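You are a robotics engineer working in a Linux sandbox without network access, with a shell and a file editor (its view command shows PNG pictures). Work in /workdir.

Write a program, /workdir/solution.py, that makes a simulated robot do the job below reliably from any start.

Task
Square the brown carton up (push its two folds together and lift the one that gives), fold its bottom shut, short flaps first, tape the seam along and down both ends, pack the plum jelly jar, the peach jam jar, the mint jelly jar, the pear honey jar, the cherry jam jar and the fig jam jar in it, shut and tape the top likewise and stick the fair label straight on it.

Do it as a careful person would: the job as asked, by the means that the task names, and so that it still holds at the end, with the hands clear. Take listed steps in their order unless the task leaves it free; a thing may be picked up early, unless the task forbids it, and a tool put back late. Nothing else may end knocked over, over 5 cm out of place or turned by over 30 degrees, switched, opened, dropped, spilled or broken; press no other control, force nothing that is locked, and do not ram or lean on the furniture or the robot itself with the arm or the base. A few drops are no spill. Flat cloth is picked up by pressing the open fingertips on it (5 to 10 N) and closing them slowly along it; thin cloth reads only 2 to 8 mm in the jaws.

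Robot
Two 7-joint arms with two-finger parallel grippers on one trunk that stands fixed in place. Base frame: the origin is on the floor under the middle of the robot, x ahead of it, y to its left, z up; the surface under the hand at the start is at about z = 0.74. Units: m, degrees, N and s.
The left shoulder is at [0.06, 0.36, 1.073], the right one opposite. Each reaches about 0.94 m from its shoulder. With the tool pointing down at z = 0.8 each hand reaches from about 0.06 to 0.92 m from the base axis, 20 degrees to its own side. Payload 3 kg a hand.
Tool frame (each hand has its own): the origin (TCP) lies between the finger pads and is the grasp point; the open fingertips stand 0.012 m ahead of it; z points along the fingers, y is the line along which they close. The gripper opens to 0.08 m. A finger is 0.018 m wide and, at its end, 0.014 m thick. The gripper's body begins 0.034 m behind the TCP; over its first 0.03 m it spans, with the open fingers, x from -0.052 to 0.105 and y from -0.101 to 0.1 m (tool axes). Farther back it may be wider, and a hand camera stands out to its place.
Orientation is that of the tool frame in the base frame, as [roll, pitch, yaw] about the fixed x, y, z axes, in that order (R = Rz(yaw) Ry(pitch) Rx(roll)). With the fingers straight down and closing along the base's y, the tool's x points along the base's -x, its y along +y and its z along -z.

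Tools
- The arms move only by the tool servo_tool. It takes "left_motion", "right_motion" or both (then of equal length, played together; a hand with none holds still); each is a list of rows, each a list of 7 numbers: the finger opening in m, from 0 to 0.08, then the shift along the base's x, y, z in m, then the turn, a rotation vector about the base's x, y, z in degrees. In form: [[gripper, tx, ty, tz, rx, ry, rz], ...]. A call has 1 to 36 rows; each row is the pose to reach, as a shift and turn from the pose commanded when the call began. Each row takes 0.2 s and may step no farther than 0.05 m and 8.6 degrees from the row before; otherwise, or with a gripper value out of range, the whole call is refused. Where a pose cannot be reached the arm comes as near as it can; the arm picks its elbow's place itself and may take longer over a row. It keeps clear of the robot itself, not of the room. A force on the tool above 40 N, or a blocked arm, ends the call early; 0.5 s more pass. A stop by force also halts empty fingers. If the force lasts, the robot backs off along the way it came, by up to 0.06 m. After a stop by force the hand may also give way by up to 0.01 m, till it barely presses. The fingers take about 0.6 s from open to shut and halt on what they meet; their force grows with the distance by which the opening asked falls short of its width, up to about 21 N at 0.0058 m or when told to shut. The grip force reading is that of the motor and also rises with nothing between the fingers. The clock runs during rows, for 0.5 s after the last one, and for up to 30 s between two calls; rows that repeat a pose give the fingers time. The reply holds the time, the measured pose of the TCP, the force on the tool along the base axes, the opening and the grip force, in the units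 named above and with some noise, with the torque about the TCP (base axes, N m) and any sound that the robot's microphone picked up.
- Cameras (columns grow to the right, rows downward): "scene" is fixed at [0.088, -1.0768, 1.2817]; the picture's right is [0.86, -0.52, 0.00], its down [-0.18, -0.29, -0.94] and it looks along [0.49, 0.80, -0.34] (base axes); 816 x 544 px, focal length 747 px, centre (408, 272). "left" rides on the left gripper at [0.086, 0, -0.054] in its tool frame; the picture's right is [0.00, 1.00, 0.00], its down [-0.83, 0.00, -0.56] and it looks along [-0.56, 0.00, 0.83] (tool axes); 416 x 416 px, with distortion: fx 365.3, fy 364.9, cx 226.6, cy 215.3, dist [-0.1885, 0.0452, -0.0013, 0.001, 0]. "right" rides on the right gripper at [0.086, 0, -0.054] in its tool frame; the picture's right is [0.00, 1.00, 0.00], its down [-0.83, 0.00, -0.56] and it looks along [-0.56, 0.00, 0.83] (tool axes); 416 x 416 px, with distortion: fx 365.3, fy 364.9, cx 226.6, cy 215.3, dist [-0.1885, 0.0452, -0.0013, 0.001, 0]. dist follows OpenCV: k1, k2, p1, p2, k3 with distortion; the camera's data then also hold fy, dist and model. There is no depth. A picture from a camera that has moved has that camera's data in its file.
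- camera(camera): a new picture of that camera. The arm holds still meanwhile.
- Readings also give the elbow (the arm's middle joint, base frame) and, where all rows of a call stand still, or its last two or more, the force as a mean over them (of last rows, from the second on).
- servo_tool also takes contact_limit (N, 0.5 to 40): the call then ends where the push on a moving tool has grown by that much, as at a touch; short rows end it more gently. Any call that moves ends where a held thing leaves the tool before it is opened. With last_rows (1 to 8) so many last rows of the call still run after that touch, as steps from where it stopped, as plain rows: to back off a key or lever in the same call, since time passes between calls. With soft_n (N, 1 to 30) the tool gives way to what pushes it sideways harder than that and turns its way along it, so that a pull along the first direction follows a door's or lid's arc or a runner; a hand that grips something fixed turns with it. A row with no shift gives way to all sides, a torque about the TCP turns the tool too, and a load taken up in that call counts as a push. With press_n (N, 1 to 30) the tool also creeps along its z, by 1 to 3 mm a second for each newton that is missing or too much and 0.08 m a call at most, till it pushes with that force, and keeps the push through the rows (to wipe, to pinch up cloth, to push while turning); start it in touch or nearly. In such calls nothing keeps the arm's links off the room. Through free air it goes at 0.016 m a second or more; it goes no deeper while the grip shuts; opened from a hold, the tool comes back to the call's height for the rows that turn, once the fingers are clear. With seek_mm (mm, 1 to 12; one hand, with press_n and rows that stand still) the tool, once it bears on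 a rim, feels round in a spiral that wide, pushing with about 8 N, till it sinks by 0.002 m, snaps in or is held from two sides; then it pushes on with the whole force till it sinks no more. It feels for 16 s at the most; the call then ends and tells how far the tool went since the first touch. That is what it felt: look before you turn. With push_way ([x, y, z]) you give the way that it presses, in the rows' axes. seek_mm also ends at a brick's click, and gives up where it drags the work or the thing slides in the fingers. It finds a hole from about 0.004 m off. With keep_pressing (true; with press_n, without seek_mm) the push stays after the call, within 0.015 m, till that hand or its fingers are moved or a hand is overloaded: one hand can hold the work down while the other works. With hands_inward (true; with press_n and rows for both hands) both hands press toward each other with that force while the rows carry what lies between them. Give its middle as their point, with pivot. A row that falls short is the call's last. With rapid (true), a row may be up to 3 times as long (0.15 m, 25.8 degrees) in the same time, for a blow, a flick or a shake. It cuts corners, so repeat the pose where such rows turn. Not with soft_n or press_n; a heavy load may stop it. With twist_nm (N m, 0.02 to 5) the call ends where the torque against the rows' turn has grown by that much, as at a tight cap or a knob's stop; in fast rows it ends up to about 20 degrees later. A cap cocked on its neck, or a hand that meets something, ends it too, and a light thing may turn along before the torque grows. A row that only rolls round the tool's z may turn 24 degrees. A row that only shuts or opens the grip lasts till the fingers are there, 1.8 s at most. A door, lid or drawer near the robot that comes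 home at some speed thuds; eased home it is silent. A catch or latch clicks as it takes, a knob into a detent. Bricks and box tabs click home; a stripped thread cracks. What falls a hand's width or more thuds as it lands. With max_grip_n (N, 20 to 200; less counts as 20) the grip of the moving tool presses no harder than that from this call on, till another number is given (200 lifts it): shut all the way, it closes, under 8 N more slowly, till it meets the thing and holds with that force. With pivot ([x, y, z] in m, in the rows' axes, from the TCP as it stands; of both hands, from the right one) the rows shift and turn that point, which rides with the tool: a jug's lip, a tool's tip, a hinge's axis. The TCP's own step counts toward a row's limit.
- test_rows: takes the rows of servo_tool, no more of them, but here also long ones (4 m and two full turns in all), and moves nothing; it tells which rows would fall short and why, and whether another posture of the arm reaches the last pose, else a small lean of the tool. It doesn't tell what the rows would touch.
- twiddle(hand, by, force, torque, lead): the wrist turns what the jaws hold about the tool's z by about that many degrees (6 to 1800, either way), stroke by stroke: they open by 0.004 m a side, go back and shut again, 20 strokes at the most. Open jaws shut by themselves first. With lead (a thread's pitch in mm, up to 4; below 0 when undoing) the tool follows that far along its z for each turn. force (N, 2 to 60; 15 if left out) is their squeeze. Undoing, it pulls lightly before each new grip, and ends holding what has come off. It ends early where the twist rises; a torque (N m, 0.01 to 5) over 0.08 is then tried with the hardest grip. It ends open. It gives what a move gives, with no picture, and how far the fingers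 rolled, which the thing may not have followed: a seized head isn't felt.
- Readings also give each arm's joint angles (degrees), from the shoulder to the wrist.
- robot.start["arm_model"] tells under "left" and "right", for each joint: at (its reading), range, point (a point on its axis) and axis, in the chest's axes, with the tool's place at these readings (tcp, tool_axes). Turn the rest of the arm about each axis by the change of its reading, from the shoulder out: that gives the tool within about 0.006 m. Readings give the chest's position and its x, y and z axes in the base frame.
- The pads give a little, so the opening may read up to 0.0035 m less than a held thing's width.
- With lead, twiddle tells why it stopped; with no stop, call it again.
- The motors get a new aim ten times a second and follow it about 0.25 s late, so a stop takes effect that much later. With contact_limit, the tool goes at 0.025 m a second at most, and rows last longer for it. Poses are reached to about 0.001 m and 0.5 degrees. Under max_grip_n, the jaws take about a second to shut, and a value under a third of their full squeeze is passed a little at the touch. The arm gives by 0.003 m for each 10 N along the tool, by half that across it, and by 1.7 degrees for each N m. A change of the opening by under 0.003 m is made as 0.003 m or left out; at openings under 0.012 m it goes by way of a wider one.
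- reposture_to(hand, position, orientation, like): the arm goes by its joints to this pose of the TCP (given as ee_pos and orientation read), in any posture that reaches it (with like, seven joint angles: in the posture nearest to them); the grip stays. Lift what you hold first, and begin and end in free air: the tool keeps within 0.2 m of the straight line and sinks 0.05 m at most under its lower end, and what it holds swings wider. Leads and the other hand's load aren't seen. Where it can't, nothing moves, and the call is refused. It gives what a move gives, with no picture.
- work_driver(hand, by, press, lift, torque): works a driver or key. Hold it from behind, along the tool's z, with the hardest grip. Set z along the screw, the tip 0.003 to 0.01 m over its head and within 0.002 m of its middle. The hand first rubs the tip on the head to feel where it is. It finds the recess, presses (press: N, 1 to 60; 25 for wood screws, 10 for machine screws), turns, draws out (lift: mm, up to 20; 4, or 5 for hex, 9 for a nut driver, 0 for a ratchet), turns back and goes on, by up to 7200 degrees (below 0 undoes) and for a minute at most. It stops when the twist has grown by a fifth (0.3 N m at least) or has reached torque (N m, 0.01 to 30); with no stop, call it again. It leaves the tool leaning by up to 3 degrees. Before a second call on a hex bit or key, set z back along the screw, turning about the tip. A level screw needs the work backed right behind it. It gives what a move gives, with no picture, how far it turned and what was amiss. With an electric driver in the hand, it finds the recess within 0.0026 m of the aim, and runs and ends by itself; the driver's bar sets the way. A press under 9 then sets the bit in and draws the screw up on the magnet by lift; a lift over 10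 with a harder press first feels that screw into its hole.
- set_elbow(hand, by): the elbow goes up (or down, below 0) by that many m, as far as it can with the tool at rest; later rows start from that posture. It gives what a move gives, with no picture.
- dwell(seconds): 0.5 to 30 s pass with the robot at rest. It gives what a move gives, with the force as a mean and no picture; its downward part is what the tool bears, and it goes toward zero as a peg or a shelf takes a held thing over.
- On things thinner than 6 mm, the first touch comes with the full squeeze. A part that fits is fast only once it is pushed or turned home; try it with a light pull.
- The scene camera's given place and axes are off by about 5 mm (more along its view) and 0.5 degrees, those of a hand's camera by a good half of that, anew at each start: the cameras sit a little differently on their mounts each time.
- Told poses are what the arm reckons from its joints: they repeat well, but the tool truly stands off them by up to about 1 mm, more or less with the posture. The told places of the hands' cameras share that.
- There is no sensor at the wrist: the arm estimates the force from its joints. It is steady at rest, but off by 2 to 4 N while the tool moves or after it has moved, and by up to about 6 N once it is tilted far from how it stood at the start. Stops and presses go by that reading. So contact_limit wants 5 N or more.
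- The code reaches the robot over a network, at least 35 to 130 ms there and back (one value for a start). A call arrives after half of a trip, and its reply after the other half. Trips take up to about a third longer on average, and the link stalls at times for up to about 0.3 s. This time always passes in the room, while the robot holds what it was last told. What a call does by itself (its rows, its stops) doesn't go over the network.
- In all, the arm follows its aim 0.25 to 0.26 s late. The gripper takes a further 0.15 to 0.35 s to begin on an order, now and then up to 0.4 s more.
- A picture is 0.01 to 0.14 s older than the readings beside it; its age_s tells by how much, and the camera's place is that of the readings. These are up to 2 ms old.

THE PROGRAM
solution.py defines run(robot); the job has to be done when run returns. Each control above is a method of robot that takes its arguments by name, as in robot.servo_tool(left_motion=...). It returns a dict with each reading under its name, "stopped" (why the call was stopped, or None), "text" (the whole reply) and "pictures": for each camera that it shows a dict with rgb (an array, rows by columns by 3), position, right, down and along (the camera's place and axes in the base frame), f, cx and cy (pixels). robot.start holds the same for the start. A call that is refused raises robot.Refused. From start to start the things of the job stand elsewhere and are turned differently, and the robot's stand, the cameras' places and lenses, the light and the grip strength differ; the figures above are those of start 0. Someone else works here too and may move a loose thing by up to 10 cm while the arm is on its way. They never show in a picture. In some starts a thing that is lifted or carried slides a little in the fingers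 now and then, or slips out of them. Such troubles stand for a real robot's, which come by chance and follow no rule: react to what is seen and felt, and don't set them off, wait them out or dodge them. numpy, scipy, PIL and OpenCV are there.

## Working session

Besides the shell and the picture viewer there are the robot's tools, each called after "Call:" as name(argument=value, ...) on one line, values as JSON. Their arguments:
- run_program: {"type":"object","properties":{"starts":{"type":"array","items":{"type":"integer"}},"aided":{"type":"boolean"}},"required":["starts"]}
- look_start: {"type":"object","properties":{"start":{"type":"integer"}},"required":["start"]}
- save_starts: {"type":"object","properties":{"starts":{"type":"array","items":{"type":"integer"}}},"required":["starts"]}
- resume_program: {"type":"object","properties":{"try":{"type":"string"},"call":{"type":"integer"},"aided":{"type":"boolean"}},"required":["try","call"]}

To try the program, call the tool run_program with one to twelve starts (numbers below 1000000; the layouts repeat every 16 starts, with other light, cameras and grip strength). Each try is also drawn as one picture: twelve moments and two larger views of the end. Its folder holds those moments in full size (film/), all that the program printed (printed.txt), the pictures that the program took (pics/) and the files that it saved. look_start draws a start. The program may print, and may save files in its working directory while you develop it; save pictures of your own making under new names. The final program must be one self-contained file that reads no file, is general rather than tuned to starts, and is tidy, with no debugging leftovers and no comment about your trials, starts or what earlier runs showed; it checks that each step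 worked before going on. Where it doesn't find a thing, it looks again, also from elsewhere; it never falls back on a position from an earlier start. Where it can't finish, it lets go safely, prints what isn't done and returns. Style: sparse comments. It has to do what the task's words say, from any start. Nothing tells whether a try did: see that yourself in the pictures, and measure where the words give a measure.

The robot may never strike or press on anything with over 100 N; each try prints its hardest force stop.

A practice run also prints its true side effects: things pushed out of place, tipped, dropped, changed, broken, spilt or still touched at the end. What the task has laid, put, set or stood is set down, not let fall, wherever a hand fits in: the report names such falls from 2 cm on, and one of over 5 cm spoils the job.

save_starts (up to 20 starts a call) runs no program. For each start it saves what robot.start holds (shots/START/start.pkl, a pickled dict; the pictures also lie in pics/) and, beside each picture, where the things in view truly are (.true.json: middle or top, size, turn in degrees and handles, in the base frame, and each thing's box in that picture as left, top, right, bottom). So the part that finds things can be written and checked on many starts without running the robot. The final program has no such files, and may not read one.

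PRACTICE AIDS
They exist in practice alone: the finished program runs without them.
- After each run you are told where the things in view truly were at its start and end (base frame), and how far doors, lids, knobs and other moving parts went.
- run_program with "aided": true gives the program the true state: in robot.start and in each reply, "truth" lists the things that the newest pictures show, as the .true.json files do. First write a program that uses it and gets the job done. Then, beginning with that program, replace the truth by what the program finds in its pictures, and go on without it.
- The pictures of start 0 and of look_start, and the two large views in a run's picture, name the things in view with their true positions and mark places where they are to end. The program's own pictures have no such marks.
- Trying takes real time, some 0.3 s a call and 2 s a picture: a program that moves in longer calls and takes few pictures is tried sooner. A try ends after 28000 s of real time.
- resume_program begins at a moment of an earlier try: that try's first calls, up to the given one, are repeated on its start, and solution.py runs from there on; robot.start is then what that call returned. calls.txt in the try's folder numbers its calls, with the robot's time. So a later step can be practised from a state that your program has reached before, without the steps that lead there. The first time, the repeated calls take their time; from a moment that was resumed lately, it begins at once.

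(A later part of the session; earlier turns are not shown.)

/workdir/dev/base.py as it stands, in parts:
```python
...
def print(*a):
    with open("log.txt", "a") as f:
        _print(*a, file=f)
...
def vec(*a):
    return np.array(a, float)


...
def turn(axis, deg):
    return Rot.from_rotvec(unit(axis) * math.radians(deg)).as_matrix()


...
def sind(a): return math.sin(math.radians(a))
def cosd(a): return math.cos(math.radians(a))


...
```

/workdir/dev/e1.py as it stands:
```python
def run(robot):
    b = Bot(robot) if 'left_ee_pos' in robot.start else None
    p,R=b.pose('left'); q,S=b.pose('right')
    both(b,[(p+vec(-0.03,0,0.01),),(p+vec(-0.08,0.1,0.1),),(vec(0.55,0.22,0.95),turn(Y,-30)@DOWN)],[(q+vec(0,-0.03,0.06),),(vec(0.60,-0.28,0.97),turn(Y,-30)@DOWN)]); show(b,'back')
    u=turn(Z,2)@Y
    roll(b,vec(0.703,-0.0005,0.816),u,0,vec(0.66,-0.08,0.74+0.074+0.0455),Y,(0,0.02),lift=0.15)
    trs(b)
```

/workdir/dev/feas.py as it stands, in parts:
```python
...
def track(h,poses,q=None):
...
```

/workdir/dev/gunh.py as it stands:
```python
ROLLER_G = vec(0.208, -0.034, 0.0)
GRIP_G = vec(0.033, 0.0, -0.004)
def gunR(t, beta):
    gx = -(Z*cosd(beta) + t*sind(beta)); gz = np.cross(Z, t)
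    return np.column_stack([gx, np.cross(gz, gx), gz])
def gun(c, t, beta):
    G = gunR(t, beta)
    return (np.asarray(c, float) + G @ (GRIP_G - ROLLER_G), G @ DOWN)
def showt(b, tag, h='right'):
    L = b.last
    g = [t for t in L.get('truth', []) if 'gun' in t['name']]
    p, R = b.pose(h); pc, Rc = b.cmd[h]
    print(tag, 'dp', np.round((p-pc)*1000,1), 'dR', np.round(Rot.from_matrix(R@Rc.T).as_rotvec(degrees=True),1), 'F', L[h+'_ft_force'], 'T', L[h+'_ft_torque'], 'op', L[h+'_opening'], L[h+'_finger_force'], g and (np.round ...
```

```bash
cd /workdir; ls; ls dev runs; cat dev/mk.sh
```

```text
__pycache__
dev
pics
runs
shots
solution.py
start0
v
dev:
base.py
cam.py
e1.py
feas.py
gunh.py
kin.py
last.sh
mk.sh
mont.py
steps.py

runs:
002_start9
003_start9
004_start9
005_start9
006_start9
007_start9
008_start0
009_start0
010_start0
011_start12
012_start12
013_start12
014_start0
014_start1
014_start2
014_start3
014_start4
014_start5
014_start6
014_start7
014_start8
014_start9
015_start0
016_start0
017_start0
018_start0
cd /workdir; cat dev/base.py dev/gunh.py dev/steps.py dev/e1.py > solution.py; python -m py_compile solution.py
```

```bash
cd /workdir; cat dev/base.py dev/gunh.py dev/steps.py dev/e1.py
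```

```text
import math
import time
import numpy as np
import cv2
from scipy.spatial.transform import Rotation as Rot, Slerp

_print = print
def print(*a):
    with open("log.txt", "a") as f:
        _print(*a, file=f)
np.set_printoptions(precision=4, suppress=True, linewidth=200)
X, Y, Z = np.eye(3)
HANDS = ("left", "right")


def vec(*a):
    return np.array(a, float)


def unit(v):
    v = np.asarray(v, float)
    return v / np.linalg.norm(v)


def turn(axis, deg):
    return Rot.from_rotvec(unit(axis) * math.radians(deg)).as_matrix()


def tool(z, x):
    """Tool axes with the fingers along z and the camera on the side of x."""
    z = unit(z)
    x = unit(np.asarray(x, float) - z * (z @ np.asarray(x, float)))
    return np.column_stack([x, np.cross(z, x), z])


DOWN = tool(-Z, -X)


def angle_between(A, B):
    return math.degrees(Rot.from_matrix(A @ B.T).magnitude())


class Bot:
    def __init__(self, robot):
        self.r = robot
        self.last = robot.start
        self.cmd = {h: self.pose(h) for h in HANDS}
        self.grip = {h: min(0.08, max(0.0, robot.start[h + "_opening"])) for h in HANDS}

    def pose(self, h):
        return (np.array(self.last[h + "_ee_pos"], float),
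                Rot.from_euler("xyz", self.last[h + "_orientation"], degrees=True).as_matrix())

    def force(self, h):
        return np.array(self.last[h + "_ft_force"], float)

    def opening(self, h):
        return self.last[h + "_opening"]

    def rows(self, h, path):
        p0, R0 = self.cmd[h]
        return [[float(g), *map(float, p - p0), *map(float, Rot.from_matrix(R @ R0.T).as_rotvec(degrees=True))]
                for p, R, g in path]

    def play(self, paths, **kw):
        n = max(len(p) for p in paths.values())
        paths = {h: list(p) + [p[-1]] * (n - len(p)) for h, p in paths.items()}
        for i in range(0, n, 36):
            part = {h: p[i:i + 36] for h, p in paths.items()}
            self.last = self.r.servo_tool(**{h + "_motion": self.rows(h, p) for h, p in part.items()}, **kw)
            for h, p in part.items():
                self.cmd[h], self.grip[h] = p[-1][:2], p[-1][2]
            for l in self.last["text"].split("\n"):
                if not l.startswith(("stops so far", "stops so", "time", "left_", "right_", "chest", "left joints", "right joints")):
                    print("   TEXT", l[:200])
                    for h in part:
                        if l.startswith(h + " hand out of reach"):
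                            self.cmd[h] = self.pose(h)
            if self.last["stopped"]:
                for h in part:
                    self.cmd[h] = self.pose(h)
                return False
        return True

    def line(self, h, way, step=0.04, deg=7.0):
        p0, R0 = self.cmd[h]
        g0 = self.grip[h]
        out = []
        for w in way:
            p, R, g = (tuple(w) + (None, None))[:3]
            p = p0 if p is None else np.asarray(p, float)
            R = R0 if R is None else R
            g = g0 if g is None else g
            n = max(1, math.ceil(np.linalg.norm(p - p0) / step), math.ceil(angle_between(R, R0) / deg))
            rv = Rot.from_matrix(R @ R0.T).as_rotvec()
            out += [(p0 + (p - p0) * k / n, Rot.from_rotvec(rv * k / n).as_matrix() @ R0, g) for k in range(1, n + 1)]
            p0, R0, g0 = p, R, g
        return out

    def go(self, h, *way, step=0.04, deg=7.0, **kw):
        return self.play({h: self.line(h, way, step, deg)}, **kw)

    def look(self, cam):
        r = self.r.camera(camera=cam)
        return r["pictures"][cam]


def cam_pose(eye, target, up):
    """Tool pose that puts the hand camera at eye, looking at target, with the picture's top towards up."""
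    a = unit(np.asarray(target, float) - eye)
    d = -unit(np.asarray(up, float) - a * (a @ np.asarray(up, float)))
    C = np.column_stack([np.cross(d, a), d, a])
    Ct = np.column_stack([vec(0, 1, 0), vec(-0.8271, 0, -0.5621), vec(-0.5621, 0, 0.8271)])
    R = Rot.from_matrix(C @ Ct.T).as_matrix()
    return np.asarray(eye, float) - R @ vec(0.086, 0, -0.054), R


def show(b, tag, hs=HANDS):
    L = b.last
    for h in hs:
        print(tag, h[0], L[h + "_ee_pos"], L[h + "_orientation"], "F", L[h + "_ft_force"], "op", L[h + "_opening"], L[h + "_finger_force"], "q", [round(q) for q in L[h + "_joint angles"]])


def truth(b, cam="scene", names=None, quiet=False):
    r = b.r.camera(camera=cam)
    T = {t["name"].replace("brown carton ", "").replace("brown ", ""): t for t in r.get("truth", [])}
    if not quiet:
        c = T.get("carton")
        print("    TR", c and (c["centre"], c["yaw"], c["tilt"]), {"".join(w[0] for w in n.split()): t["now"] for n, t in sorted(T.items()) if "now" in t})
    return T


def both(b, left, right, step=0.04, deg=7.0, **kw):
    return b.play({"left": b.line("left", left, step, deg), "right": b.line("right", right, step, deg)}, **kw)


T0 = time.time()


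def sind(a): return math.sin(math.radians(a))
def cosd(a): return math.cos(math.radians(a))


def tr(b):
    T = {t["name"].replace("brown carton ", "").replace("brown ", ""): t for t in b.last.get("truth", [])}
    c = T.get("carton")
    print("    tr %.0f/%.0f" % (b.last["time"], time.time() - T0), c and (c["centre"], c["yaw"], c["tilt"]), " ".join("".join(w[0] for w in n.split()) + ":%.0f" % t["now"] for n, t in sorted(T.items()) if "now" in t))
    return T
ROLLER_G = vec(0.208, -0.034, 0.0)
GRIP_G = vec(0.033, 0.0, -0.004)
def gunR(t, beta):
    gx = -(Z*cosd(beta) + t*sind(beta)); gz = np.cross(Z, t)
    return np.column_stack([gx, np.cross(gz, gx), gz])
def gun(c, t, beta):
    G = gunR(t, beta)
    return (np.asarray(c, float) + G @ (GRIP_G - ROLLER_G), G @ DOWN)
def showt(b, tag, h='right'):
    L = b.last
    g = [t for t in L.get('truth', []) if 'gun' in t['name']]
    p, R = b.pose(h); pc, Rc = b.cmd[h]
    print(tag, 'dp', np.round((p-pc)*1000,1), 'dR', np.round(Rot.from_matrix(R@Rc.T).as_rotvec(degrees=True),1), 'F', L[h+'_ft_force'], 'T', L[h+'_ft_torque'], 'op', L[h+'_opening'], L[h+'_finger_force'], g and (np.round(R.T@(vec(*g[0]['centre'])-p),4), g[0]['yaw'], g[0]['tilt']))
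TABLE = 0.74
SIDE = {"left": 1, "right": -1}
TIP = vec(0.009, 0, 0.012)
def at(E, R, g=None, tip=TIP): return (np.asarray(E, float) - R @ tip, R, g)
def lean_out(s, a): return tool(vec(0, -s * sind(a), -cosd(a)), -s * Y)
def things(b):
    T = {}
    for cam in ("left", "right", "scene"):
        for t in b.r.camera(camera=cam).get("truth", []): T[t["name"].replace("brown carton ", "").replace("brown ", "")] = t
    return T
def trs(b, cam='scene'):
    r = b.r.camera(camera=cam)
    T = {t["name"].replace("brown carton ", "").replace("brown ", ""): t for t in r.get("truth", [])}
    c = T.get("carton"); i = T.get("inside")
    print("    TR", c and (c["centre"], c["yaw"], c["tilt"]), i and (i['top'], i['yaw']), " ".join("".join(w[0] for w in n.split()) + ":%.1f" % t["now"] for n, t in sorted(T.items()) if "now" in t))
    return T
def park(b):
    J = [vec(*t["centre"]) for t in b.r.start["truth"] if "jar" in t["name"]]
    todo = {h: sorted([j for j in J if (j[1] > -0.1) == (h == "left")], key=lambda j: j[0]) for h in HANDS}
    spots = {"left": [(0.76, 0.52), (0.68, 0.52), (0.60, 0.52)], "right": [(0.745, -0.72), (0.67, -0.72), (0.595, -0.72)]}
    for k in range(3):
        P = {}
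        for h in HANDS:
            j = todo[h][k]; rest = todo[h][k + 1:]
            def clear(a):
                d = turn(Z, a) @ Y
                return min([np.linalg.norm((j + s * 0.044 * d - o)[:2]) for s in (1, -1) for o in rest] + [0.05]) - abs(a) * 1e-5
            a = max((0, 30, -30, 60, -60, 90, -90), key=clear)
            far = np.linalg.norm(j[:2] - vec(0.06, 0.36 * SIDE[h]))
            tilt = float(np.clip((far - 0.76) * 220, 0, 28))
            P[h] = (vec(j[0], j[1], 0.794), turn(Z, a) @ turn(Y, -tilt) @ DOWN, vec(*spots[h][k], 0.7945), turn(Y, -tilt) @ DOWN)
        def run(f, **kw): return both(b, f(*P["left"]), f(*P["right"]), **kw)
        run(lambda p, R, q, S: [(p + 0.07 * Z, R, 0.074)], step=0.05, deg=8.5)
        run(lambda p, R, q, S: [(p,)], step=0.025)
        run(lambda p, R, q, S: [(p, R, 0.0)]); show(b, 'jar')
        run(lambda p, R, q, S: [(p + 0.1 * Z,), (q + 0.1 * Z, S), (q + 0.02 * Z,)], step=0.05, deg=8.5); show(b, 'carried')
        run(lambda p, R, q, S: [(q,)], step=0.01)
        run(lambda p, R, q, S: [(q, S, 0.074)])
        run(lambda p, R, q, S: [(q + 0.08 * Z,)])
def drag(b, c, goal):
    yaw = c['yaw'] + 90
    m = np.array(c['centre']) + turn(Z, yaw) @ vec(0, -0.0725, 0); m[2] = 0.785
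    b.go('right', (m + 0.08 * Z, turn(Z, yaw) @ DOWN, 0.08), (m,))
    b.go('right', (m - 0.0235 * Z,), step=0.01)
    b.go('right', (vec(goal[0], goal[1] - 0.0725, 0.7615), DOWN), step=0.015)
    b.go('right', (vec(goal[0], goal[1] - 0.0725, 0.80), DOWN))
def open_folds(b, c):
    RL, RR = lean_out(1, 6), lean_out(-1, 12)
    EL, ER = vec(c[0], c[1] + 0.105, 0.7425), vec(c[0], c[1] - 0.25, 0.746)
    both(b, [at(EL + vec(0, 0.01, 0.1), RL, 0.04)], [at(ER + vec(0, -0.01, 0.1), RR, 0.04)])
    both(b, [at(EL + 0.005 * Y, RL)], [at(ER - 0.005 * Y, RR)], step=0.02)
    both(b, [at(EL - 0.005 * Y, RL)], [at(ER + 0.005 * Y, RR)], step=0.003); show(b, 'in'); tr(b)
    def arc(a): return ER + 0.0075 * Y + 0.145 * vec(0, cosd(1) - cosd(a), sind(a) - sind(1))
    for a, l in ((6, 6), (12, 6), (20, 10), (30, 20), (40, 28), (50, 36), (60, 44)):
        both(b, [at(EL - 0.0075 * Y + 0.00004 * l * Z, lean_out(1, l))], [at(arc(a), RR)], step=0.006, deg=4); show(b, 'a%d' % a); tr(b)
    b.go('right', *[at(arc(a) - 0.0004 * (60 - a) * Y, RR) for a in (50, 40, 30, 20)], step=0.015)
    both(b, [at(EL + vec(0, 0.02, 0.01), lean_out(1, 44)), at(EL + vec(0, 0.04, 0.15), lean_out(1, 20))], [at(arc(20) - 0.03 * Y, RR)])
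def wall_tip(c, a):
    e, m = vec(0, -cosd(a), sind(a)), vec(0, -sind(a), -cosd(a))
    d = -e if a > 78 else vec(0, sind(12), -cosd(12))
    return vec(c[0], c[1] - 0.105, 0.7435) + 0.145 * e + 0.0035 * m + 0.015 * d
def press_flap(b, c):
    R = turn(Y, -58) @ DOWN
    E = vec(c[0] - 0.0455 - 0.074 + 0.007, c[1] - 0.03, 0.7435)
    b.go('left', at(E + vec(-0.06, 0.15, 0.15), turn(Y, -20) @ DOWN, 0.07), at(E + vec(-0.04, 0, 0.03), R), at(E + vec(0, 0, 0.005), R))
    b.go('left', at(E - 0.007 * Z, R), step=0.004); show(b, 'press', ['left'])
def push_over(b, c, a0, a1, hold=0):
    RR = lean_out(-1, 12)
    b.go('right', at(wall_tip(c, a0) - 0.01 * Y, RR))
    for a in list(range(int(a0) + 15, int(a1) - 5, 15)) + [a1]:
        ok = b.go('right', *[at(wall_tip(c, k), RR) for k in (a - 10, a - 5, a)]); show(b, 'o%d' % a); tr(b)
        if not ok: return
    if hold: b.last = b.r.dwell(seconds=hold); show(b, 'held')
    b.go('right', *[at(wall_tip(c, k), RR) for k in np.arange(a1, max(a0 - 5, a1 - 80), -5)]); tr(b)
INNER = vec(-0.009, 0, 0.012)
def squeezer(c, u, s, psi, half, g=0.06, phi=40):
    f = np.cross(u, Z); n = s * u
    d = -Z * cosd(psi) + f * sind(psi)
    R = tool(cosd(phi) * d - sind(phi) * n, cosd(phi) * n + sind(phi) * d)
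    return at(c + n * half, R, g, INNER)
def roll(b, c0, u0, h0, c1, u1, grip, psi0=50, half=0.1085, squeeze=0.004, lift=0.13, watch=True):
    """c0: middle of the box, grip: offset (forward, up) of the contact from it."""
    def pose(s, c, u, k, h):
        f = np.cross(u, Z); o = turn(u, 90 * k) @ (grip[0] * f + grip[1] * Z)
        return squeezer(c + o, u, s, psi0 - 90 * k, h)
    def run(steps, **kw): return both(b, [pose(1, *a) for a in steps], [pose(-1, *a) for a in steps], **kw)
    run([(c0 + 0.08 * Z, u0, 0, half + 0.04), (c0, u0, 0, half + 0.015)]); show(b, 'near')
    run([(c0, u0, 0, half - squeeze)], step=0.006); show(b, 'squeeze')
    if watch: trs(b)
    top = vec(c0[0], c0[1], TABLE + lift)
    end = vec(c1[0], c1[1], TABLE + lift)
    run([(top, u0, 0, half - squeeze)] + [(top + (end - top) * k, unit(u0 + (u1 - u0) * k), k, half - squeeze) for k in np.linspace(0, 1, 16)[1:]], step=0.02); show(b, 'rolled')
    if watch: trs(b)
    run([(c1, u1, 1, half - squeeze)], step=0.008); show(b, 'down')
    run([(c1, u1, 1, half + 0.02)], step=0.008)
    run([(c1 + 0.1 * Z, u1, 0.65, half + 0.06)])
def run(robot):
    b = Bot(robot) if 'left_ee_pos' in robot.start else None
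    p,R=b.pose('left'); q,S=b.pose('right')
    both(b,[(p+vec(-0.03,0,0.01),),(p+vec(-0.08,0.1,0.1),),(vec(0.55,0.22,0.95),turn(Y,-30)@DOWN)],[(q+vec(0,-0.03,0.06),),(vec(0.60,-0.28,0.97),turn(Y,-30)@DOWN)]); show(b,'back')
    u=turn(Z,2)@Y
    roll(b,vec(0.703,-0.0005,0.816),u,0,vec(0.66,-0.08,0.74+0.074+0.0455),Y,(0,0.02),lift=0.15)
    trs(b)
```

```bash
cd /workdir; cat dev/kin.py dev/feas.py dev/cam.py dev/mont.py; ls start0/pics; cat shots/0/pics/000_scene.true.json | head -c 6000; tail -30 runs/017_start0/calls.txt
```

```text
import numpy as np, pickle, math
from scipy.spatial.transform import Rotation as Rot
S=pickle.load(open('/workdir/shots/0/start.pkl','rb'))
CH=np.array(S['chest position'])
def rod(a,t):
    K=np.array([[0,-a[2],a[1]],[a[2],0,-a[0]],[-a[1],a[0],0]])
    return np.eye(3)+math.sin(t)*K+(1-math.cos(t))*K@K
class Arm:
    def __init__(s,h):
        m=S['arm_model'][h]; s.at=np.array(m['at']); s.rng=np.array(m['range']); s.pt=np.array(m['point'])+CH
        s.ax=np.array(m['axis']); s.ax/=np.linalg.norm(s.ax,axis=1)[:,None]; s.tcp=np.array(m['tcp'])+CH; s.R=Rot.from_matrix(np.array(m['tool_axes']).T).as_matrix()
    def fk(s,q,full=False):
        R=np.eye(3);t=np.zeros(3);P=[];A=[]
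        for i in range(7):
            P.append(R@s.pt[i]+t);A.append(R@s.ax[i])
            Ri=rod(s.ax[i],math.radians(q[i]-s.at[i]))
            t=t+R@(s.pt[i]-Ri@s.pt[i]);R=R@Ri
        p=R@s.tcp+t;Rt=R@s.R
        return (p,Rt,np.array(P),np.array(A)) if full else (p,Rt)
    def ik(s,p,R,q0=None,it=100,margin=4,centre=0.0):
        q=np.array(s.at if q0 is None else q0,float)
        lo,hi=s.rng[:,0]+margin,s.rng[:,1]-margin
        lo[3]=28
        for _ in range(it):
            pp,RR,P,A=s.fk(q,True)
            e=np.r_[p-pp,0.2*Rot.from_matrix(R@RR.T).as_rotvec()]
            if np.linalg.norm(e)<1e-4: break
            J=np.vstack([np.cross(A,pp-P).T,0.2*A.T])
            w=np.ones(7)
            for k in range(3):
                Jw=J*w
                dq=w*(Jw.T@np.linalg.solve(Jw@Jw.T+1e-4*np.eye(6),e))
                bad=((q<=lo+1e-6)&(dq<0))|((q>=hi-1e-6)&(dq>0))
                if not bad.any(): break
                w[bad]=0
            dq=np.degrees(dq); dq*=min(1,15/max(1e-9,np.abs(dq).max()))
            q=np.clip(q+dq,lo,hi)
        return q,np.linalg.norm(e)
    def best(s,p,R,n=25,seed=0):
        rs=np.random.RandomState(seed);out=[]
        for k in range(n):
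            q0=s.at+rs.randn(7)*np.array([30,20,40,20,70,40,90])*(k>0)
            q,e=s.ik(p,R,np.clip(q0,s.rng[:,0]+5,s.rng[:,1]-5))
            if e<5e-4: out.append((min((q-s.rng[:,0]).min(),(s.rng[:,1]-q).min()),q))
        out.sort(key=lambda a:-a[0]); return out
ARM={h:Arm(h) for h in ('left','right')}
import sys; sys.path.insert(0,'/workdir/dev')
exec(open('/workdir/dev/base.py').read().replace('def print(*a)','def print_(*a)')); exec(open('/workdir/dev/gunh.py').read())
from kin import *
def margin(A,q):
    m=np.minimum(q-A.rng[:,0],A.rng[:,1]-q); m[3]=min(q[3]-25,A.rng[3,1]-q[3]); return m
def improve(A,q,p,R,n=12):
    for _ in range(n):
        pp,RR,P,Ax=A.fk(q,True); J=np.vstack([np.cross(Ax,pp-P).T,Ax.T]); v=np.linalg.svd(J)[2][-1]
        def cost(q): return np.sum(np.exp(-margin(A,q)/12))
        c=min((0,4,-4),key=lambda s:cost(q+s*v))
        if c==0: break
        q2,e=A.ik(p,R,q+c*v,margin=0)
        if e>5e-4: break
        q=q2
    return q
def track(h,poses,q=None):
    A=ARM[h]; worst=(999,); qs=[]
    if q is None: q=A.at.copy()
    p0,R0=A.fk(q)
    for k,w in enumerate(poses):
        p,R=w[:2]; n=max(1,int(angle_between(R,R0)/15),int(np.linalg.norm(p-p0)/0.08)); rv=Rot.from_matrix(R@R0.T).as_rotvec()
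        for i in range(1,n+1):
            pi,Ri=p0+(p-p0)*i/n,Rot.from_rotvec(rv*i/n).as_matrix()@R0
            q,e=A.ik(pi,Ri,q,margin=0); q=improve(A,q,pi,Ri,30 if i==n else 3) if e<5e-4 else q
        m=margin(A,q); s=m.min() if e<5e-4 else -1000*e
        if s<worst[0]: worst=(round(s),int(m.argmin())+1,k)
        qs.append(q.round()); p0,R0=p,R
    return worst,qs
import json, numpy as np, cv2
from PIL import Image
def load(path):
    c=json.load(open(path.replace('.png','.json')))
    c={k:(np.array(v) if isinstance(v,list) else v) for k,v in c.items()}
    c['rgb']=np.array(Image.open(path).convert('RGB')); return c
def KD(c):
    return np.array([[c['f'],0,c['cx']],[0,c.get('fy',c['f']),c['cy']],[0,0,1.]]),np.array(c.get('dist',np.zeros(5)),float)
def axes(c): return np.array([c['right'],c['down'],c['along']])
def proj(c,P):
    P=np.atleast_2d(P); q=(P-c['position'])@axes(c).T
    K,D=KD(c); uv,_=cv2.projectPoints(q.reshape(-1,1,3),np.zeros(3),np.zeros(3),K,D); return uv.reshape(-1,2)
def ray(c,uv):
    K,D=KD(c); n=cv2.undistortPointsIter(np.array(uv,float).reshape(-1,1,2),K,D,None,None,(3,30,1e-9)).reshape(-1,2)
    d=np.c_[n,np.ones(len(n))]@axes(c); return d/np.linalg.norm(d,axis=1)[:,None]
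def onz(c,uv,z):
    d=ray(c,uv); return c['position']+d*((z-c['position'][2])/d[:,2])[:,None]
def tri(obs):
    A=np.zeros((3,3));b=np.zeros(3)
    for c,uv in obs:
        d=ray(c,uv)[0];M=np.eye(3)-np.outer(d,d);A+=M;b+=M@c['position']
    p=np.linalg.solve(A,b); return p,[np.round(proj(c,p)[0]-uv,1) for c,uv in obs]
def ortho(c,o,u,v,urange,vrange,res=0.0005,grid=0.01):
    us=np.arange(*urange,res);vs=np.arange(*vrange,res)[::-1]
    U,V=np.meshgrid(us,vs);P=o+U[...,None]*u+V[...,None]*v
    uv=proj(c,P.reshape(-1,3)).reshape(*U.shape,2).astype(np.float32)
    im=cv2.remap(c['rgb'],uv[...,0],uv[...,1],cv2.INTER_CUBIC)
    if grid:
        ov=im.copy()
        for g in np.arange(np.ceil(urange[0]/grid),urange[1]/grid):
            x=int(round((g*grid-urange[0])/res));cv2.line(ov,(x,0),(x,len(vs)),(0,255,255),1)
            if g%2==0: cv2.putText(im,f'{g*grid*1000:.0f}',(x+1,10),0,0.35,(255,255,0),1);cv2.putText(ov,f'{g*grid*1000:.0f}',(x+1,10),0,0.35,(255,255,0),1)
        for g in np.arange(np.ceil(vrange[0]/grid),vrange[1]/grid):
            y=len(vs)-1-int(round((g*grid-vrange[0])/res));cv2.line(ov,(0,y),(len(us),y),(0,255,255),1)
            if g%2==0: cv2.putText(im,f'{g*grid*1000:.0f}',(1,y-1),0,0.35,(255,255,0),1);cv2.putText(ov,f'{g*grid*1000:.0f}',(1,y-1),0,0.35,(255,255,0),1)
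        im=cv2.addWeighted(im,0.75,ov,0.25,0)
    return im
import sys, glob, os
from PIL import Image, ImageDraw
def mont(files,out,cols=3,scale=1.0):
    ims=[Image.open(f).convert('RGB') for f in files]
    w=max(i.width for i in ims); h=max(i.height for i in ims)
    w=int(w*scale);h=int(h*scale)
    rows=(len(ims)+cols-1)//cols
    M=Image.new('RGB',(w*min(cols,len(ims)),h*rows))
    for k,(i,f) in enumerate(zip(ims,files)):
        s=min(w/i.width,h/i.height)
        i=i.resize((int(i.width*s),int(i.height*s)),Image.LANCZOS)
        ImageDraw.Draw(i).text((3,3),os.path.basename(f),fill=(255,255,0))
        M.paste(i,((k%cols)*w,(k//cols)*h))
    M.save(out)
if __name__=='__main__':
    mont(sys.argv[4:],sys.argv[1],int(sys.argv[2]),float(sys.argv[3]))
000_left.json
000_left.png
000_right.json
000_right.png
000_scene.json
000_scene.png
{"time_s": 0.0, "things": [{"name": "brown carton", "centre": [0.719, 0.002, 0.742], "size": [0.21, 0.091, 0.004], "yaw": -93.0, "tilt": 0, "foot_top_z": [0.74, 0.743]}, {"name": "plum jelly jar", "centre": [0.672, 0.185, 0.772], "size": [0.052, 0.052, 0.065], "yaw": -42.0, "tilt": 0, "foot_top_z": [0.74, 0.805], "box": [313, 252, 340, 291]}, {"name": "brown carton inside", "top": [0.679, 0.004, 0.816], "size": [0.198, 0.133], "yaw": -93.0}, {"name": "peach jam jar", "centre": [0.768, 0.168, 0.772], "size": [0.052, 0.052, 0.065], "yaw": -33.0, "tilt": 0, "foot_top_z": [0.74, 0.805], "box": [360, 246, 386, 284]}, {"name": "mint jelly jar", "centre": [0.875, 0.124, 0.772], "size": [0.052, 0.052, 0.065], "yaw": -79.0, "tilt": 0, "foot_top_z": [0.74, 0.805], "box": [416, 244, 442, 281]}, {"name": "pear honey jar", "centre": [0.666, -0.368, 0.772], "size": [0.052, 0.052, 0.065], "yaw": -82.0, "tilt": 0, "foot_top_z": [0.74, 0.805], "box":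 [477, 362, 516, 420]}, {"name": "cherry jam jar", "centre": [0.765, -0.307, 0.772], "size": [0.052, 0.052, 0.065], "yaw": -82.0, "tilt": 0, "foot_top_z": [0.74, 0.805], "box": [506, 331, 543, 384]}, {"name": "fig jam jar", "centre": [0.758, -0.384, 0.772], "size": [0.052, 0.052, 0.065], "yaw": -98.0, "tilt": 0, "foot_top_z": [0.74, 0.805], "box": [535, 351, 575, 408]}, {"name": "fair label", "centre": [0.89, 0.277, 0.815], "size": [0.076, 0.1, 0.0], "yaw": -66.0, "tilt": 0, "foot_top_z": [0.814, 0.816], "box": [371, 215, 425, 232]}, {"name": "brown carton right bottom flap", "centre": [0.632, -0.171, 0.744], "handles": [[0.605, -0.147, 0.743]], "moves": "turns", "axis": [0.05, 1.0, -0.03], "pivot": [0.669, -0.173, 0.744], "now": -0.0, "shut_open": [90.0, 0.0], "box": [362, 348, 444, 383]}, {"name": "brown carton back bottom flap", "centre": [0.63, -0.139, 0.751], "handles": [[0.599, -0.171, 0.751]], "moves": "turns", "axis": [-0.05, -1.0, 0.0], "pivot": [0.666, -0.14, 0.751], "now": 0.0, "shut_open": [90.0, 0.0], "box": [343, 321, 442, 381]}, {"name": "brown carton left bottom flap", "centre": [0.642, 0.039, 0.748], "handles": [[0.612, 0.017, 0.749]], "moves": "turns", "axis": [-0.05, -1.0, 0.03], "pivot": [0.679, 0.037, 0.748], "now": 0.0, "shut_open": [90.0, 0.0], "box": [314, 295, 382, 328]}, {"name": "brown carton right wall", "centre": [0.711, -0.175, 0.744], "moves": "turns", "axis": [-1.0, 0.05, 0.0], "pivot": [0.714, -0.103, 0.743], "now": 2.0, "shut_open": [90.0, 0.0], "box": [444, 359, 492, 373]}, {"name": "brown carton left wall", "centre": [0.72, 0.035, 0.748], "moves": "turns", "axis": [-1.0, 0.05, 0.0], "pivot": [0.717, -0.038, 0.749], "now": 2.0, "shut_open": [90.0, 0.0], "box": [350, 287, 424, 319]}, {"name": "brown carton back wall", "centre": [0.712, -0.142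, 0.751], "moves": "turns", "axis": [-1.0, 0.05, 0.0], "pivot": [0.707, -0.247, 0.749], "now": 178.0, "shut_open": [90.0, 0.0], "box": [380, 310, 494, 371]}, {"name": "label feeder", "centre": [0.92, 0.29, 0.777], "size": [0.12, 0.118, 0.075], "yaw": -66.0, "tilt": 0, "foot_top_z": [0.74, 0.815], "box": [372, 210, 443, 262]}]}53 93.4 s servo_tool
54 94.6 s servo_tool
55 95.8 s servo_tool
56 97.2 s servo_tool
57 98.4 s servo_tool
58 102.4 s servo_tool
59 102.5 s camera
60 102.6 s camera
61 104.2 s servo_tool
62 105.4 s servo_tool
63 106.7 s servo_tool
64 107.9 s servo_tool
65 109.1 s servo_tool
66 114.7 s dwell
67 118.1 s servo_tool
68 126.7 s dwell
69 129.5 s servo_tool
70 145.1 s dwell
71 147.0 s servo_tool
72 147.1 s camera
73 149.6 s servo_tool
74 150.7 s dwell
75 152.9 s servo_tool
76 153.0 s camera
77 155.4 s servo_tool
78 161.1 s dwell
79 163.3 s servo_tool
80 163.4 s camera
81 174.1 s dwell
82 174.2 s camera
```

View /workdir/start0/pics/000_scene.png

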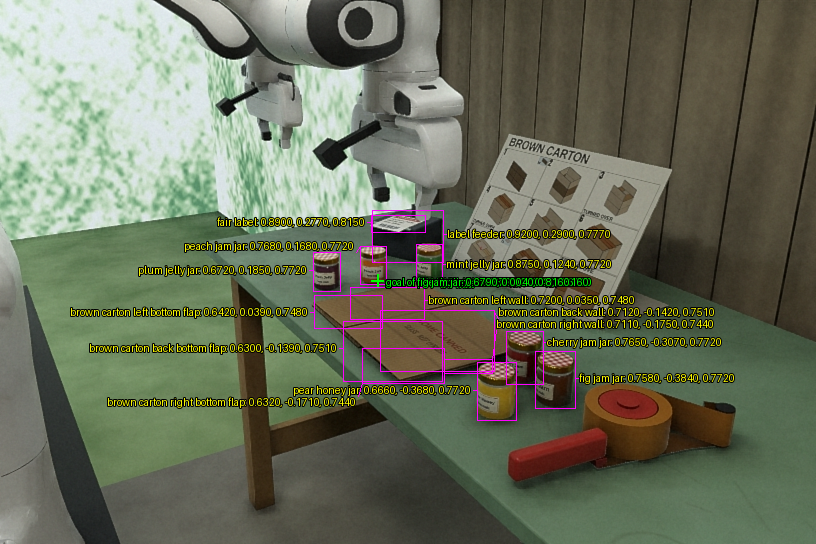

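View /workdir/runs/017_start0/film.png

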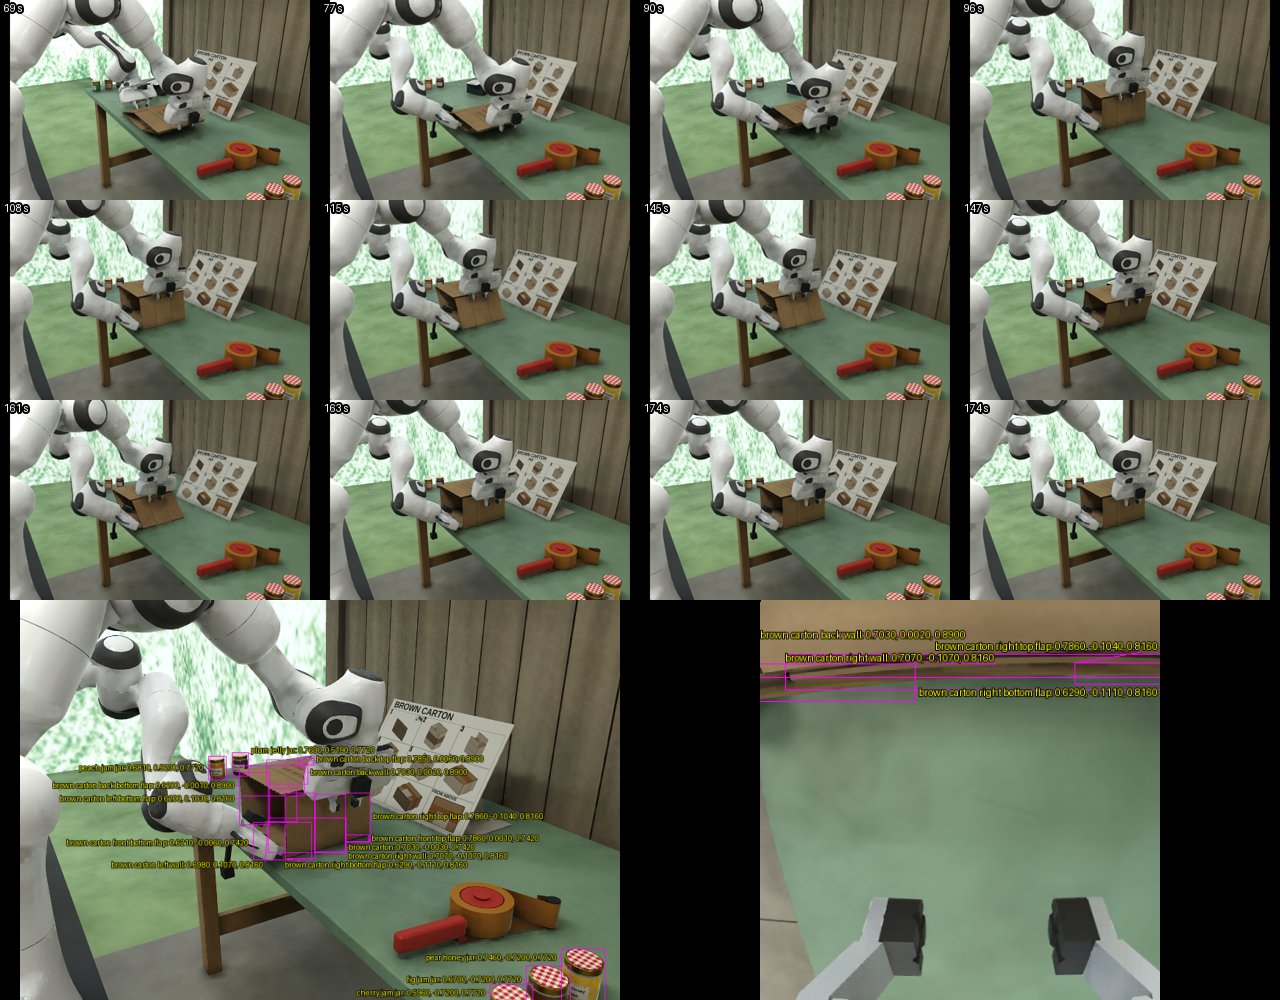

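```bash
cd /workdir; cat > /tmp/f1.py <<'EOF'
exec(open('/workdir/dev/feas.py').read())
def pinch(hinge, B, N, phi, r=0.055, sy=1):
    d = B*cosd(phi)+N*sind(phi); m = N*cosd(phi)-B*sind(phi)
    z=-d; y=sy*m
    return (hinge+r*d, np.column_stack([np.cross(y,z),y,z]))
for h,sy,N1 in (('left',1,turn(Z,-15)@Y),('left',1,Y),('left',1,X),('left',-1,X),('right',-1,-Y),('right',-1,turn(Z,-15)@-Y)):
  for phi0 in (10,20,30):
    P0=pinch(vec(0.6575,0,0.89),-X,Z,phi0,sy=sy)
    P1=pinch(vec(0.68,-0.05,0.905)+0.074*N1,Z,N1,10,sy=sy)
    w,qs=track(h,[(P0[0]-0.06*P0[1][:,2],P0[1]),P0,(P0[0]+0.1*Z,P0[1]),(P1[0]+0.05*Z,P1[1]),P1])
    print(h,sy,N1,phi0,w,qs[1],qs[-1])
EOF
python /tmp/f1.py; tail -12 runs/017_start0/log.txt
```

```text
left 1 [0.2588 0.9659 0.    ] 10 (39, 5, 1) [  67.   31.  -25.  121. -125.   51.   74.] [25. 36.  0. 84. 11. 59.  4.]
left 1 [0.2588 0.9659 0.    ] 20 (43, 5, 1) [  61.   27.  -22.  120. -121.   40.   65.] [23. 36.  3. 84.  9. 59.  5.]
left 1 [0.2588 0.9659 0.    ] 30 (47, 4, 0) [  45.   24.   -9.  118. -113.   32.   51.] [24. 36.  1. 84. 11. 59.  5.]
left 1 [0. 1. 0.] 10 (39, 5, 1) [  67.   31.  -25.  121. -125.   51.   74.] [28. 31. -2. 93. 13. 53. 19.]
left 1 [0. 1. 0.] 20 (43, 5, 1) [  61.   27.  -22.  120. -121.   40.   65.] [29. 31. -4. 93. 14. 53. 18.]
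left 1 [0. 1. 0.] 30 (47, 4, 0) [  45.   24.   -9.  118. -113.   32.   51.] [27. 31. -2. 93. 12. 53. 19.]
left 1 [1. 0. 0.] 10 (-36, 4, 3) [  67.   31.  -25.  121. -125.   51.   74.] [ 28.  67.   5.  28.   0.  87. -60.]
left 1 [1. 0. 0.] 20 (-36, 4, 3) [  61.   27.  -22.  120. -121.   40.   65.] [ 28.  67.   5.  28.   0.  87. -60.]
left 1 [1. 0. 0.] 30 (-36, 4, 3) [  45.   24.   -9.  118. -113.   32.   51.] [ 28.  67.   5.  28.   0.  87. -60.]
left -1 [1. 0. 0.] 10 (-188, 5, 3) [109.  99. -74. 100. 164.  -7.  29.] [ 27.  51.  10.  58. 164. -33. -44.]
left -1 [1. 0. 0.] 20 (-37, 7, 3) [ 94.  62. -49. 120.  58. -29. 105.] [ 29.  67.   1.  28.   4.  87. 119.]
left -1 [1. 0. 0.] 30 (-37, 7, 3) [ 91.  52. -46. 119.  64. -21.  91.] [ 29.  67.   1.  28.   4.  87. 119.]
right -1 [-0. -1. -0.] 10 (39, 5, 1) [  66.   31.  -25.  121. -125.   51.   74.] [ 29.  25. -13. 102.  19.  51.   6.]
right -1 [-0. -1. -0.] 20 (43, 5, 1) [  60.   27.  -22.  120. -121.   40.   65.] [ 31.  25. -14. 102.  20.  52.   6.]
right -1 [-0. -1. -0.] 30 (47, 4, 0) [  45.   24.   -9.  118. -113.   32.   51.] [ 31.  25. -15. 102.  20.  52.   6.]
right -1 [-0.2588 -0.9659  0.    ] 10 (39, 5, 1) [  66.   31.  -25.  121. -125.   51.   74.] [ 47.  23. -30. 109.  27.  48.  17.]
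right -1 [-0.2588 -0.9659  0.    ] 20 (43, 5, 1) [  60.   27.  -22.  120. -121.   40.   65.] [ 48.  24. -32. 109.  28.  48.  16.]
right -1 [-0.2588 -0.9659  0.    ] 30 (47, 4, 0) [  45.   24.   -9.  118. -113.   32.   51.] [ 48.  23. -31. 109.  27.  48.  17.]
    tr 130/118 ([0.701, -0.013, 0.742], -90.0, 0) bbf:0 btf:0 bw:60 fbf:-0 rbf:-0 rtf:-0 rw:120
    TR ([0.701, -0.013, 0.742], -90.0, 0) ([0.661, -0.013, 0.816], -90.0) bbf:0.0 btf:0.0 bw:108.7 fbf:-0.0 lbf:0.0 rbf:-0.0 rtf:-0.0 rw:71.4
   TEXT stopped in row 9 (right hand): the force on the tool passed its limit at 40 N (the readings are from after the stop); the commanded pose is now the measured one
top l [0.5842, -0.0472, 0.7576] [180.0, 58.6, 179.8] F [-0.8, 1.2, 2.7] op 0.0699 0.1 q [-15, 80, 63, 114, -151, 80, 118]
top r [0.7009, -0.0403, 0.8465] [-179.6, -11.7, 90.0] F [0.1, -0.8, 2.5] op 0.0397 0.5 q [29, 43, -5, 90, 20, 44, 101]
    tr 150/162 ([0.701, -0.012, 0.742], -89.0, 0) bbf:0 btf:0 bw:45 fbf:-0 lw:135 rbf:-0 rtf:-0 rw:135
    TR ([0.702, -0.007, 0.742], -88.0, 0) None bbf:0.0 btf:0.0 bw:94.8 fbf:-0.0 ftf:0.0 lbf:0.0 lw:85.2 rbf:-1.3 rtf:-0.0 rw:85.2
top l [0.5837, -0.0472, 0.7576] [-180.0, 58.6, 179.8] F [-0.6, 0.6, 1.9] op 0.0699 0.0 q [-15, 80, 63, 114, -151, 80, 118]
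top r [0.7022, -0.0332, 0.8447] [-179.9, -12.3, 90.2] F [-0.5, -5.6, 8.2] op 0.0397 0.0 q [29, 44, -4, 89, 21, 44, 101]
    tr 155/174 ([0.703, -0.003, 0.742], -88.0, 0) bbf:0 btf:0 bw:45 fbf:-0 ftf:0 lbf:0 lw:135 rbf:-2 rtf:-0 rw:135
    TR ([0.703, -0.003, 0.742], -88.0, 0) None bbf:0.0 btf:0.0 bw:88.1 fbf:-0.0 ftf:0.0 lbf:0.0 lw:91.9 rbf:-1.4 rtf:-0.0 rw:91.9
    TR ([0.703, -0.003, 0.742], -88.0, 0) None bbf:0.0 btf:0.0 bw:88.2 fbf:-0.0 ftf:0.0 lbf:0.0 lw:91.8 rbf:-1.4 rtf:-0.0 rw:91.8
```

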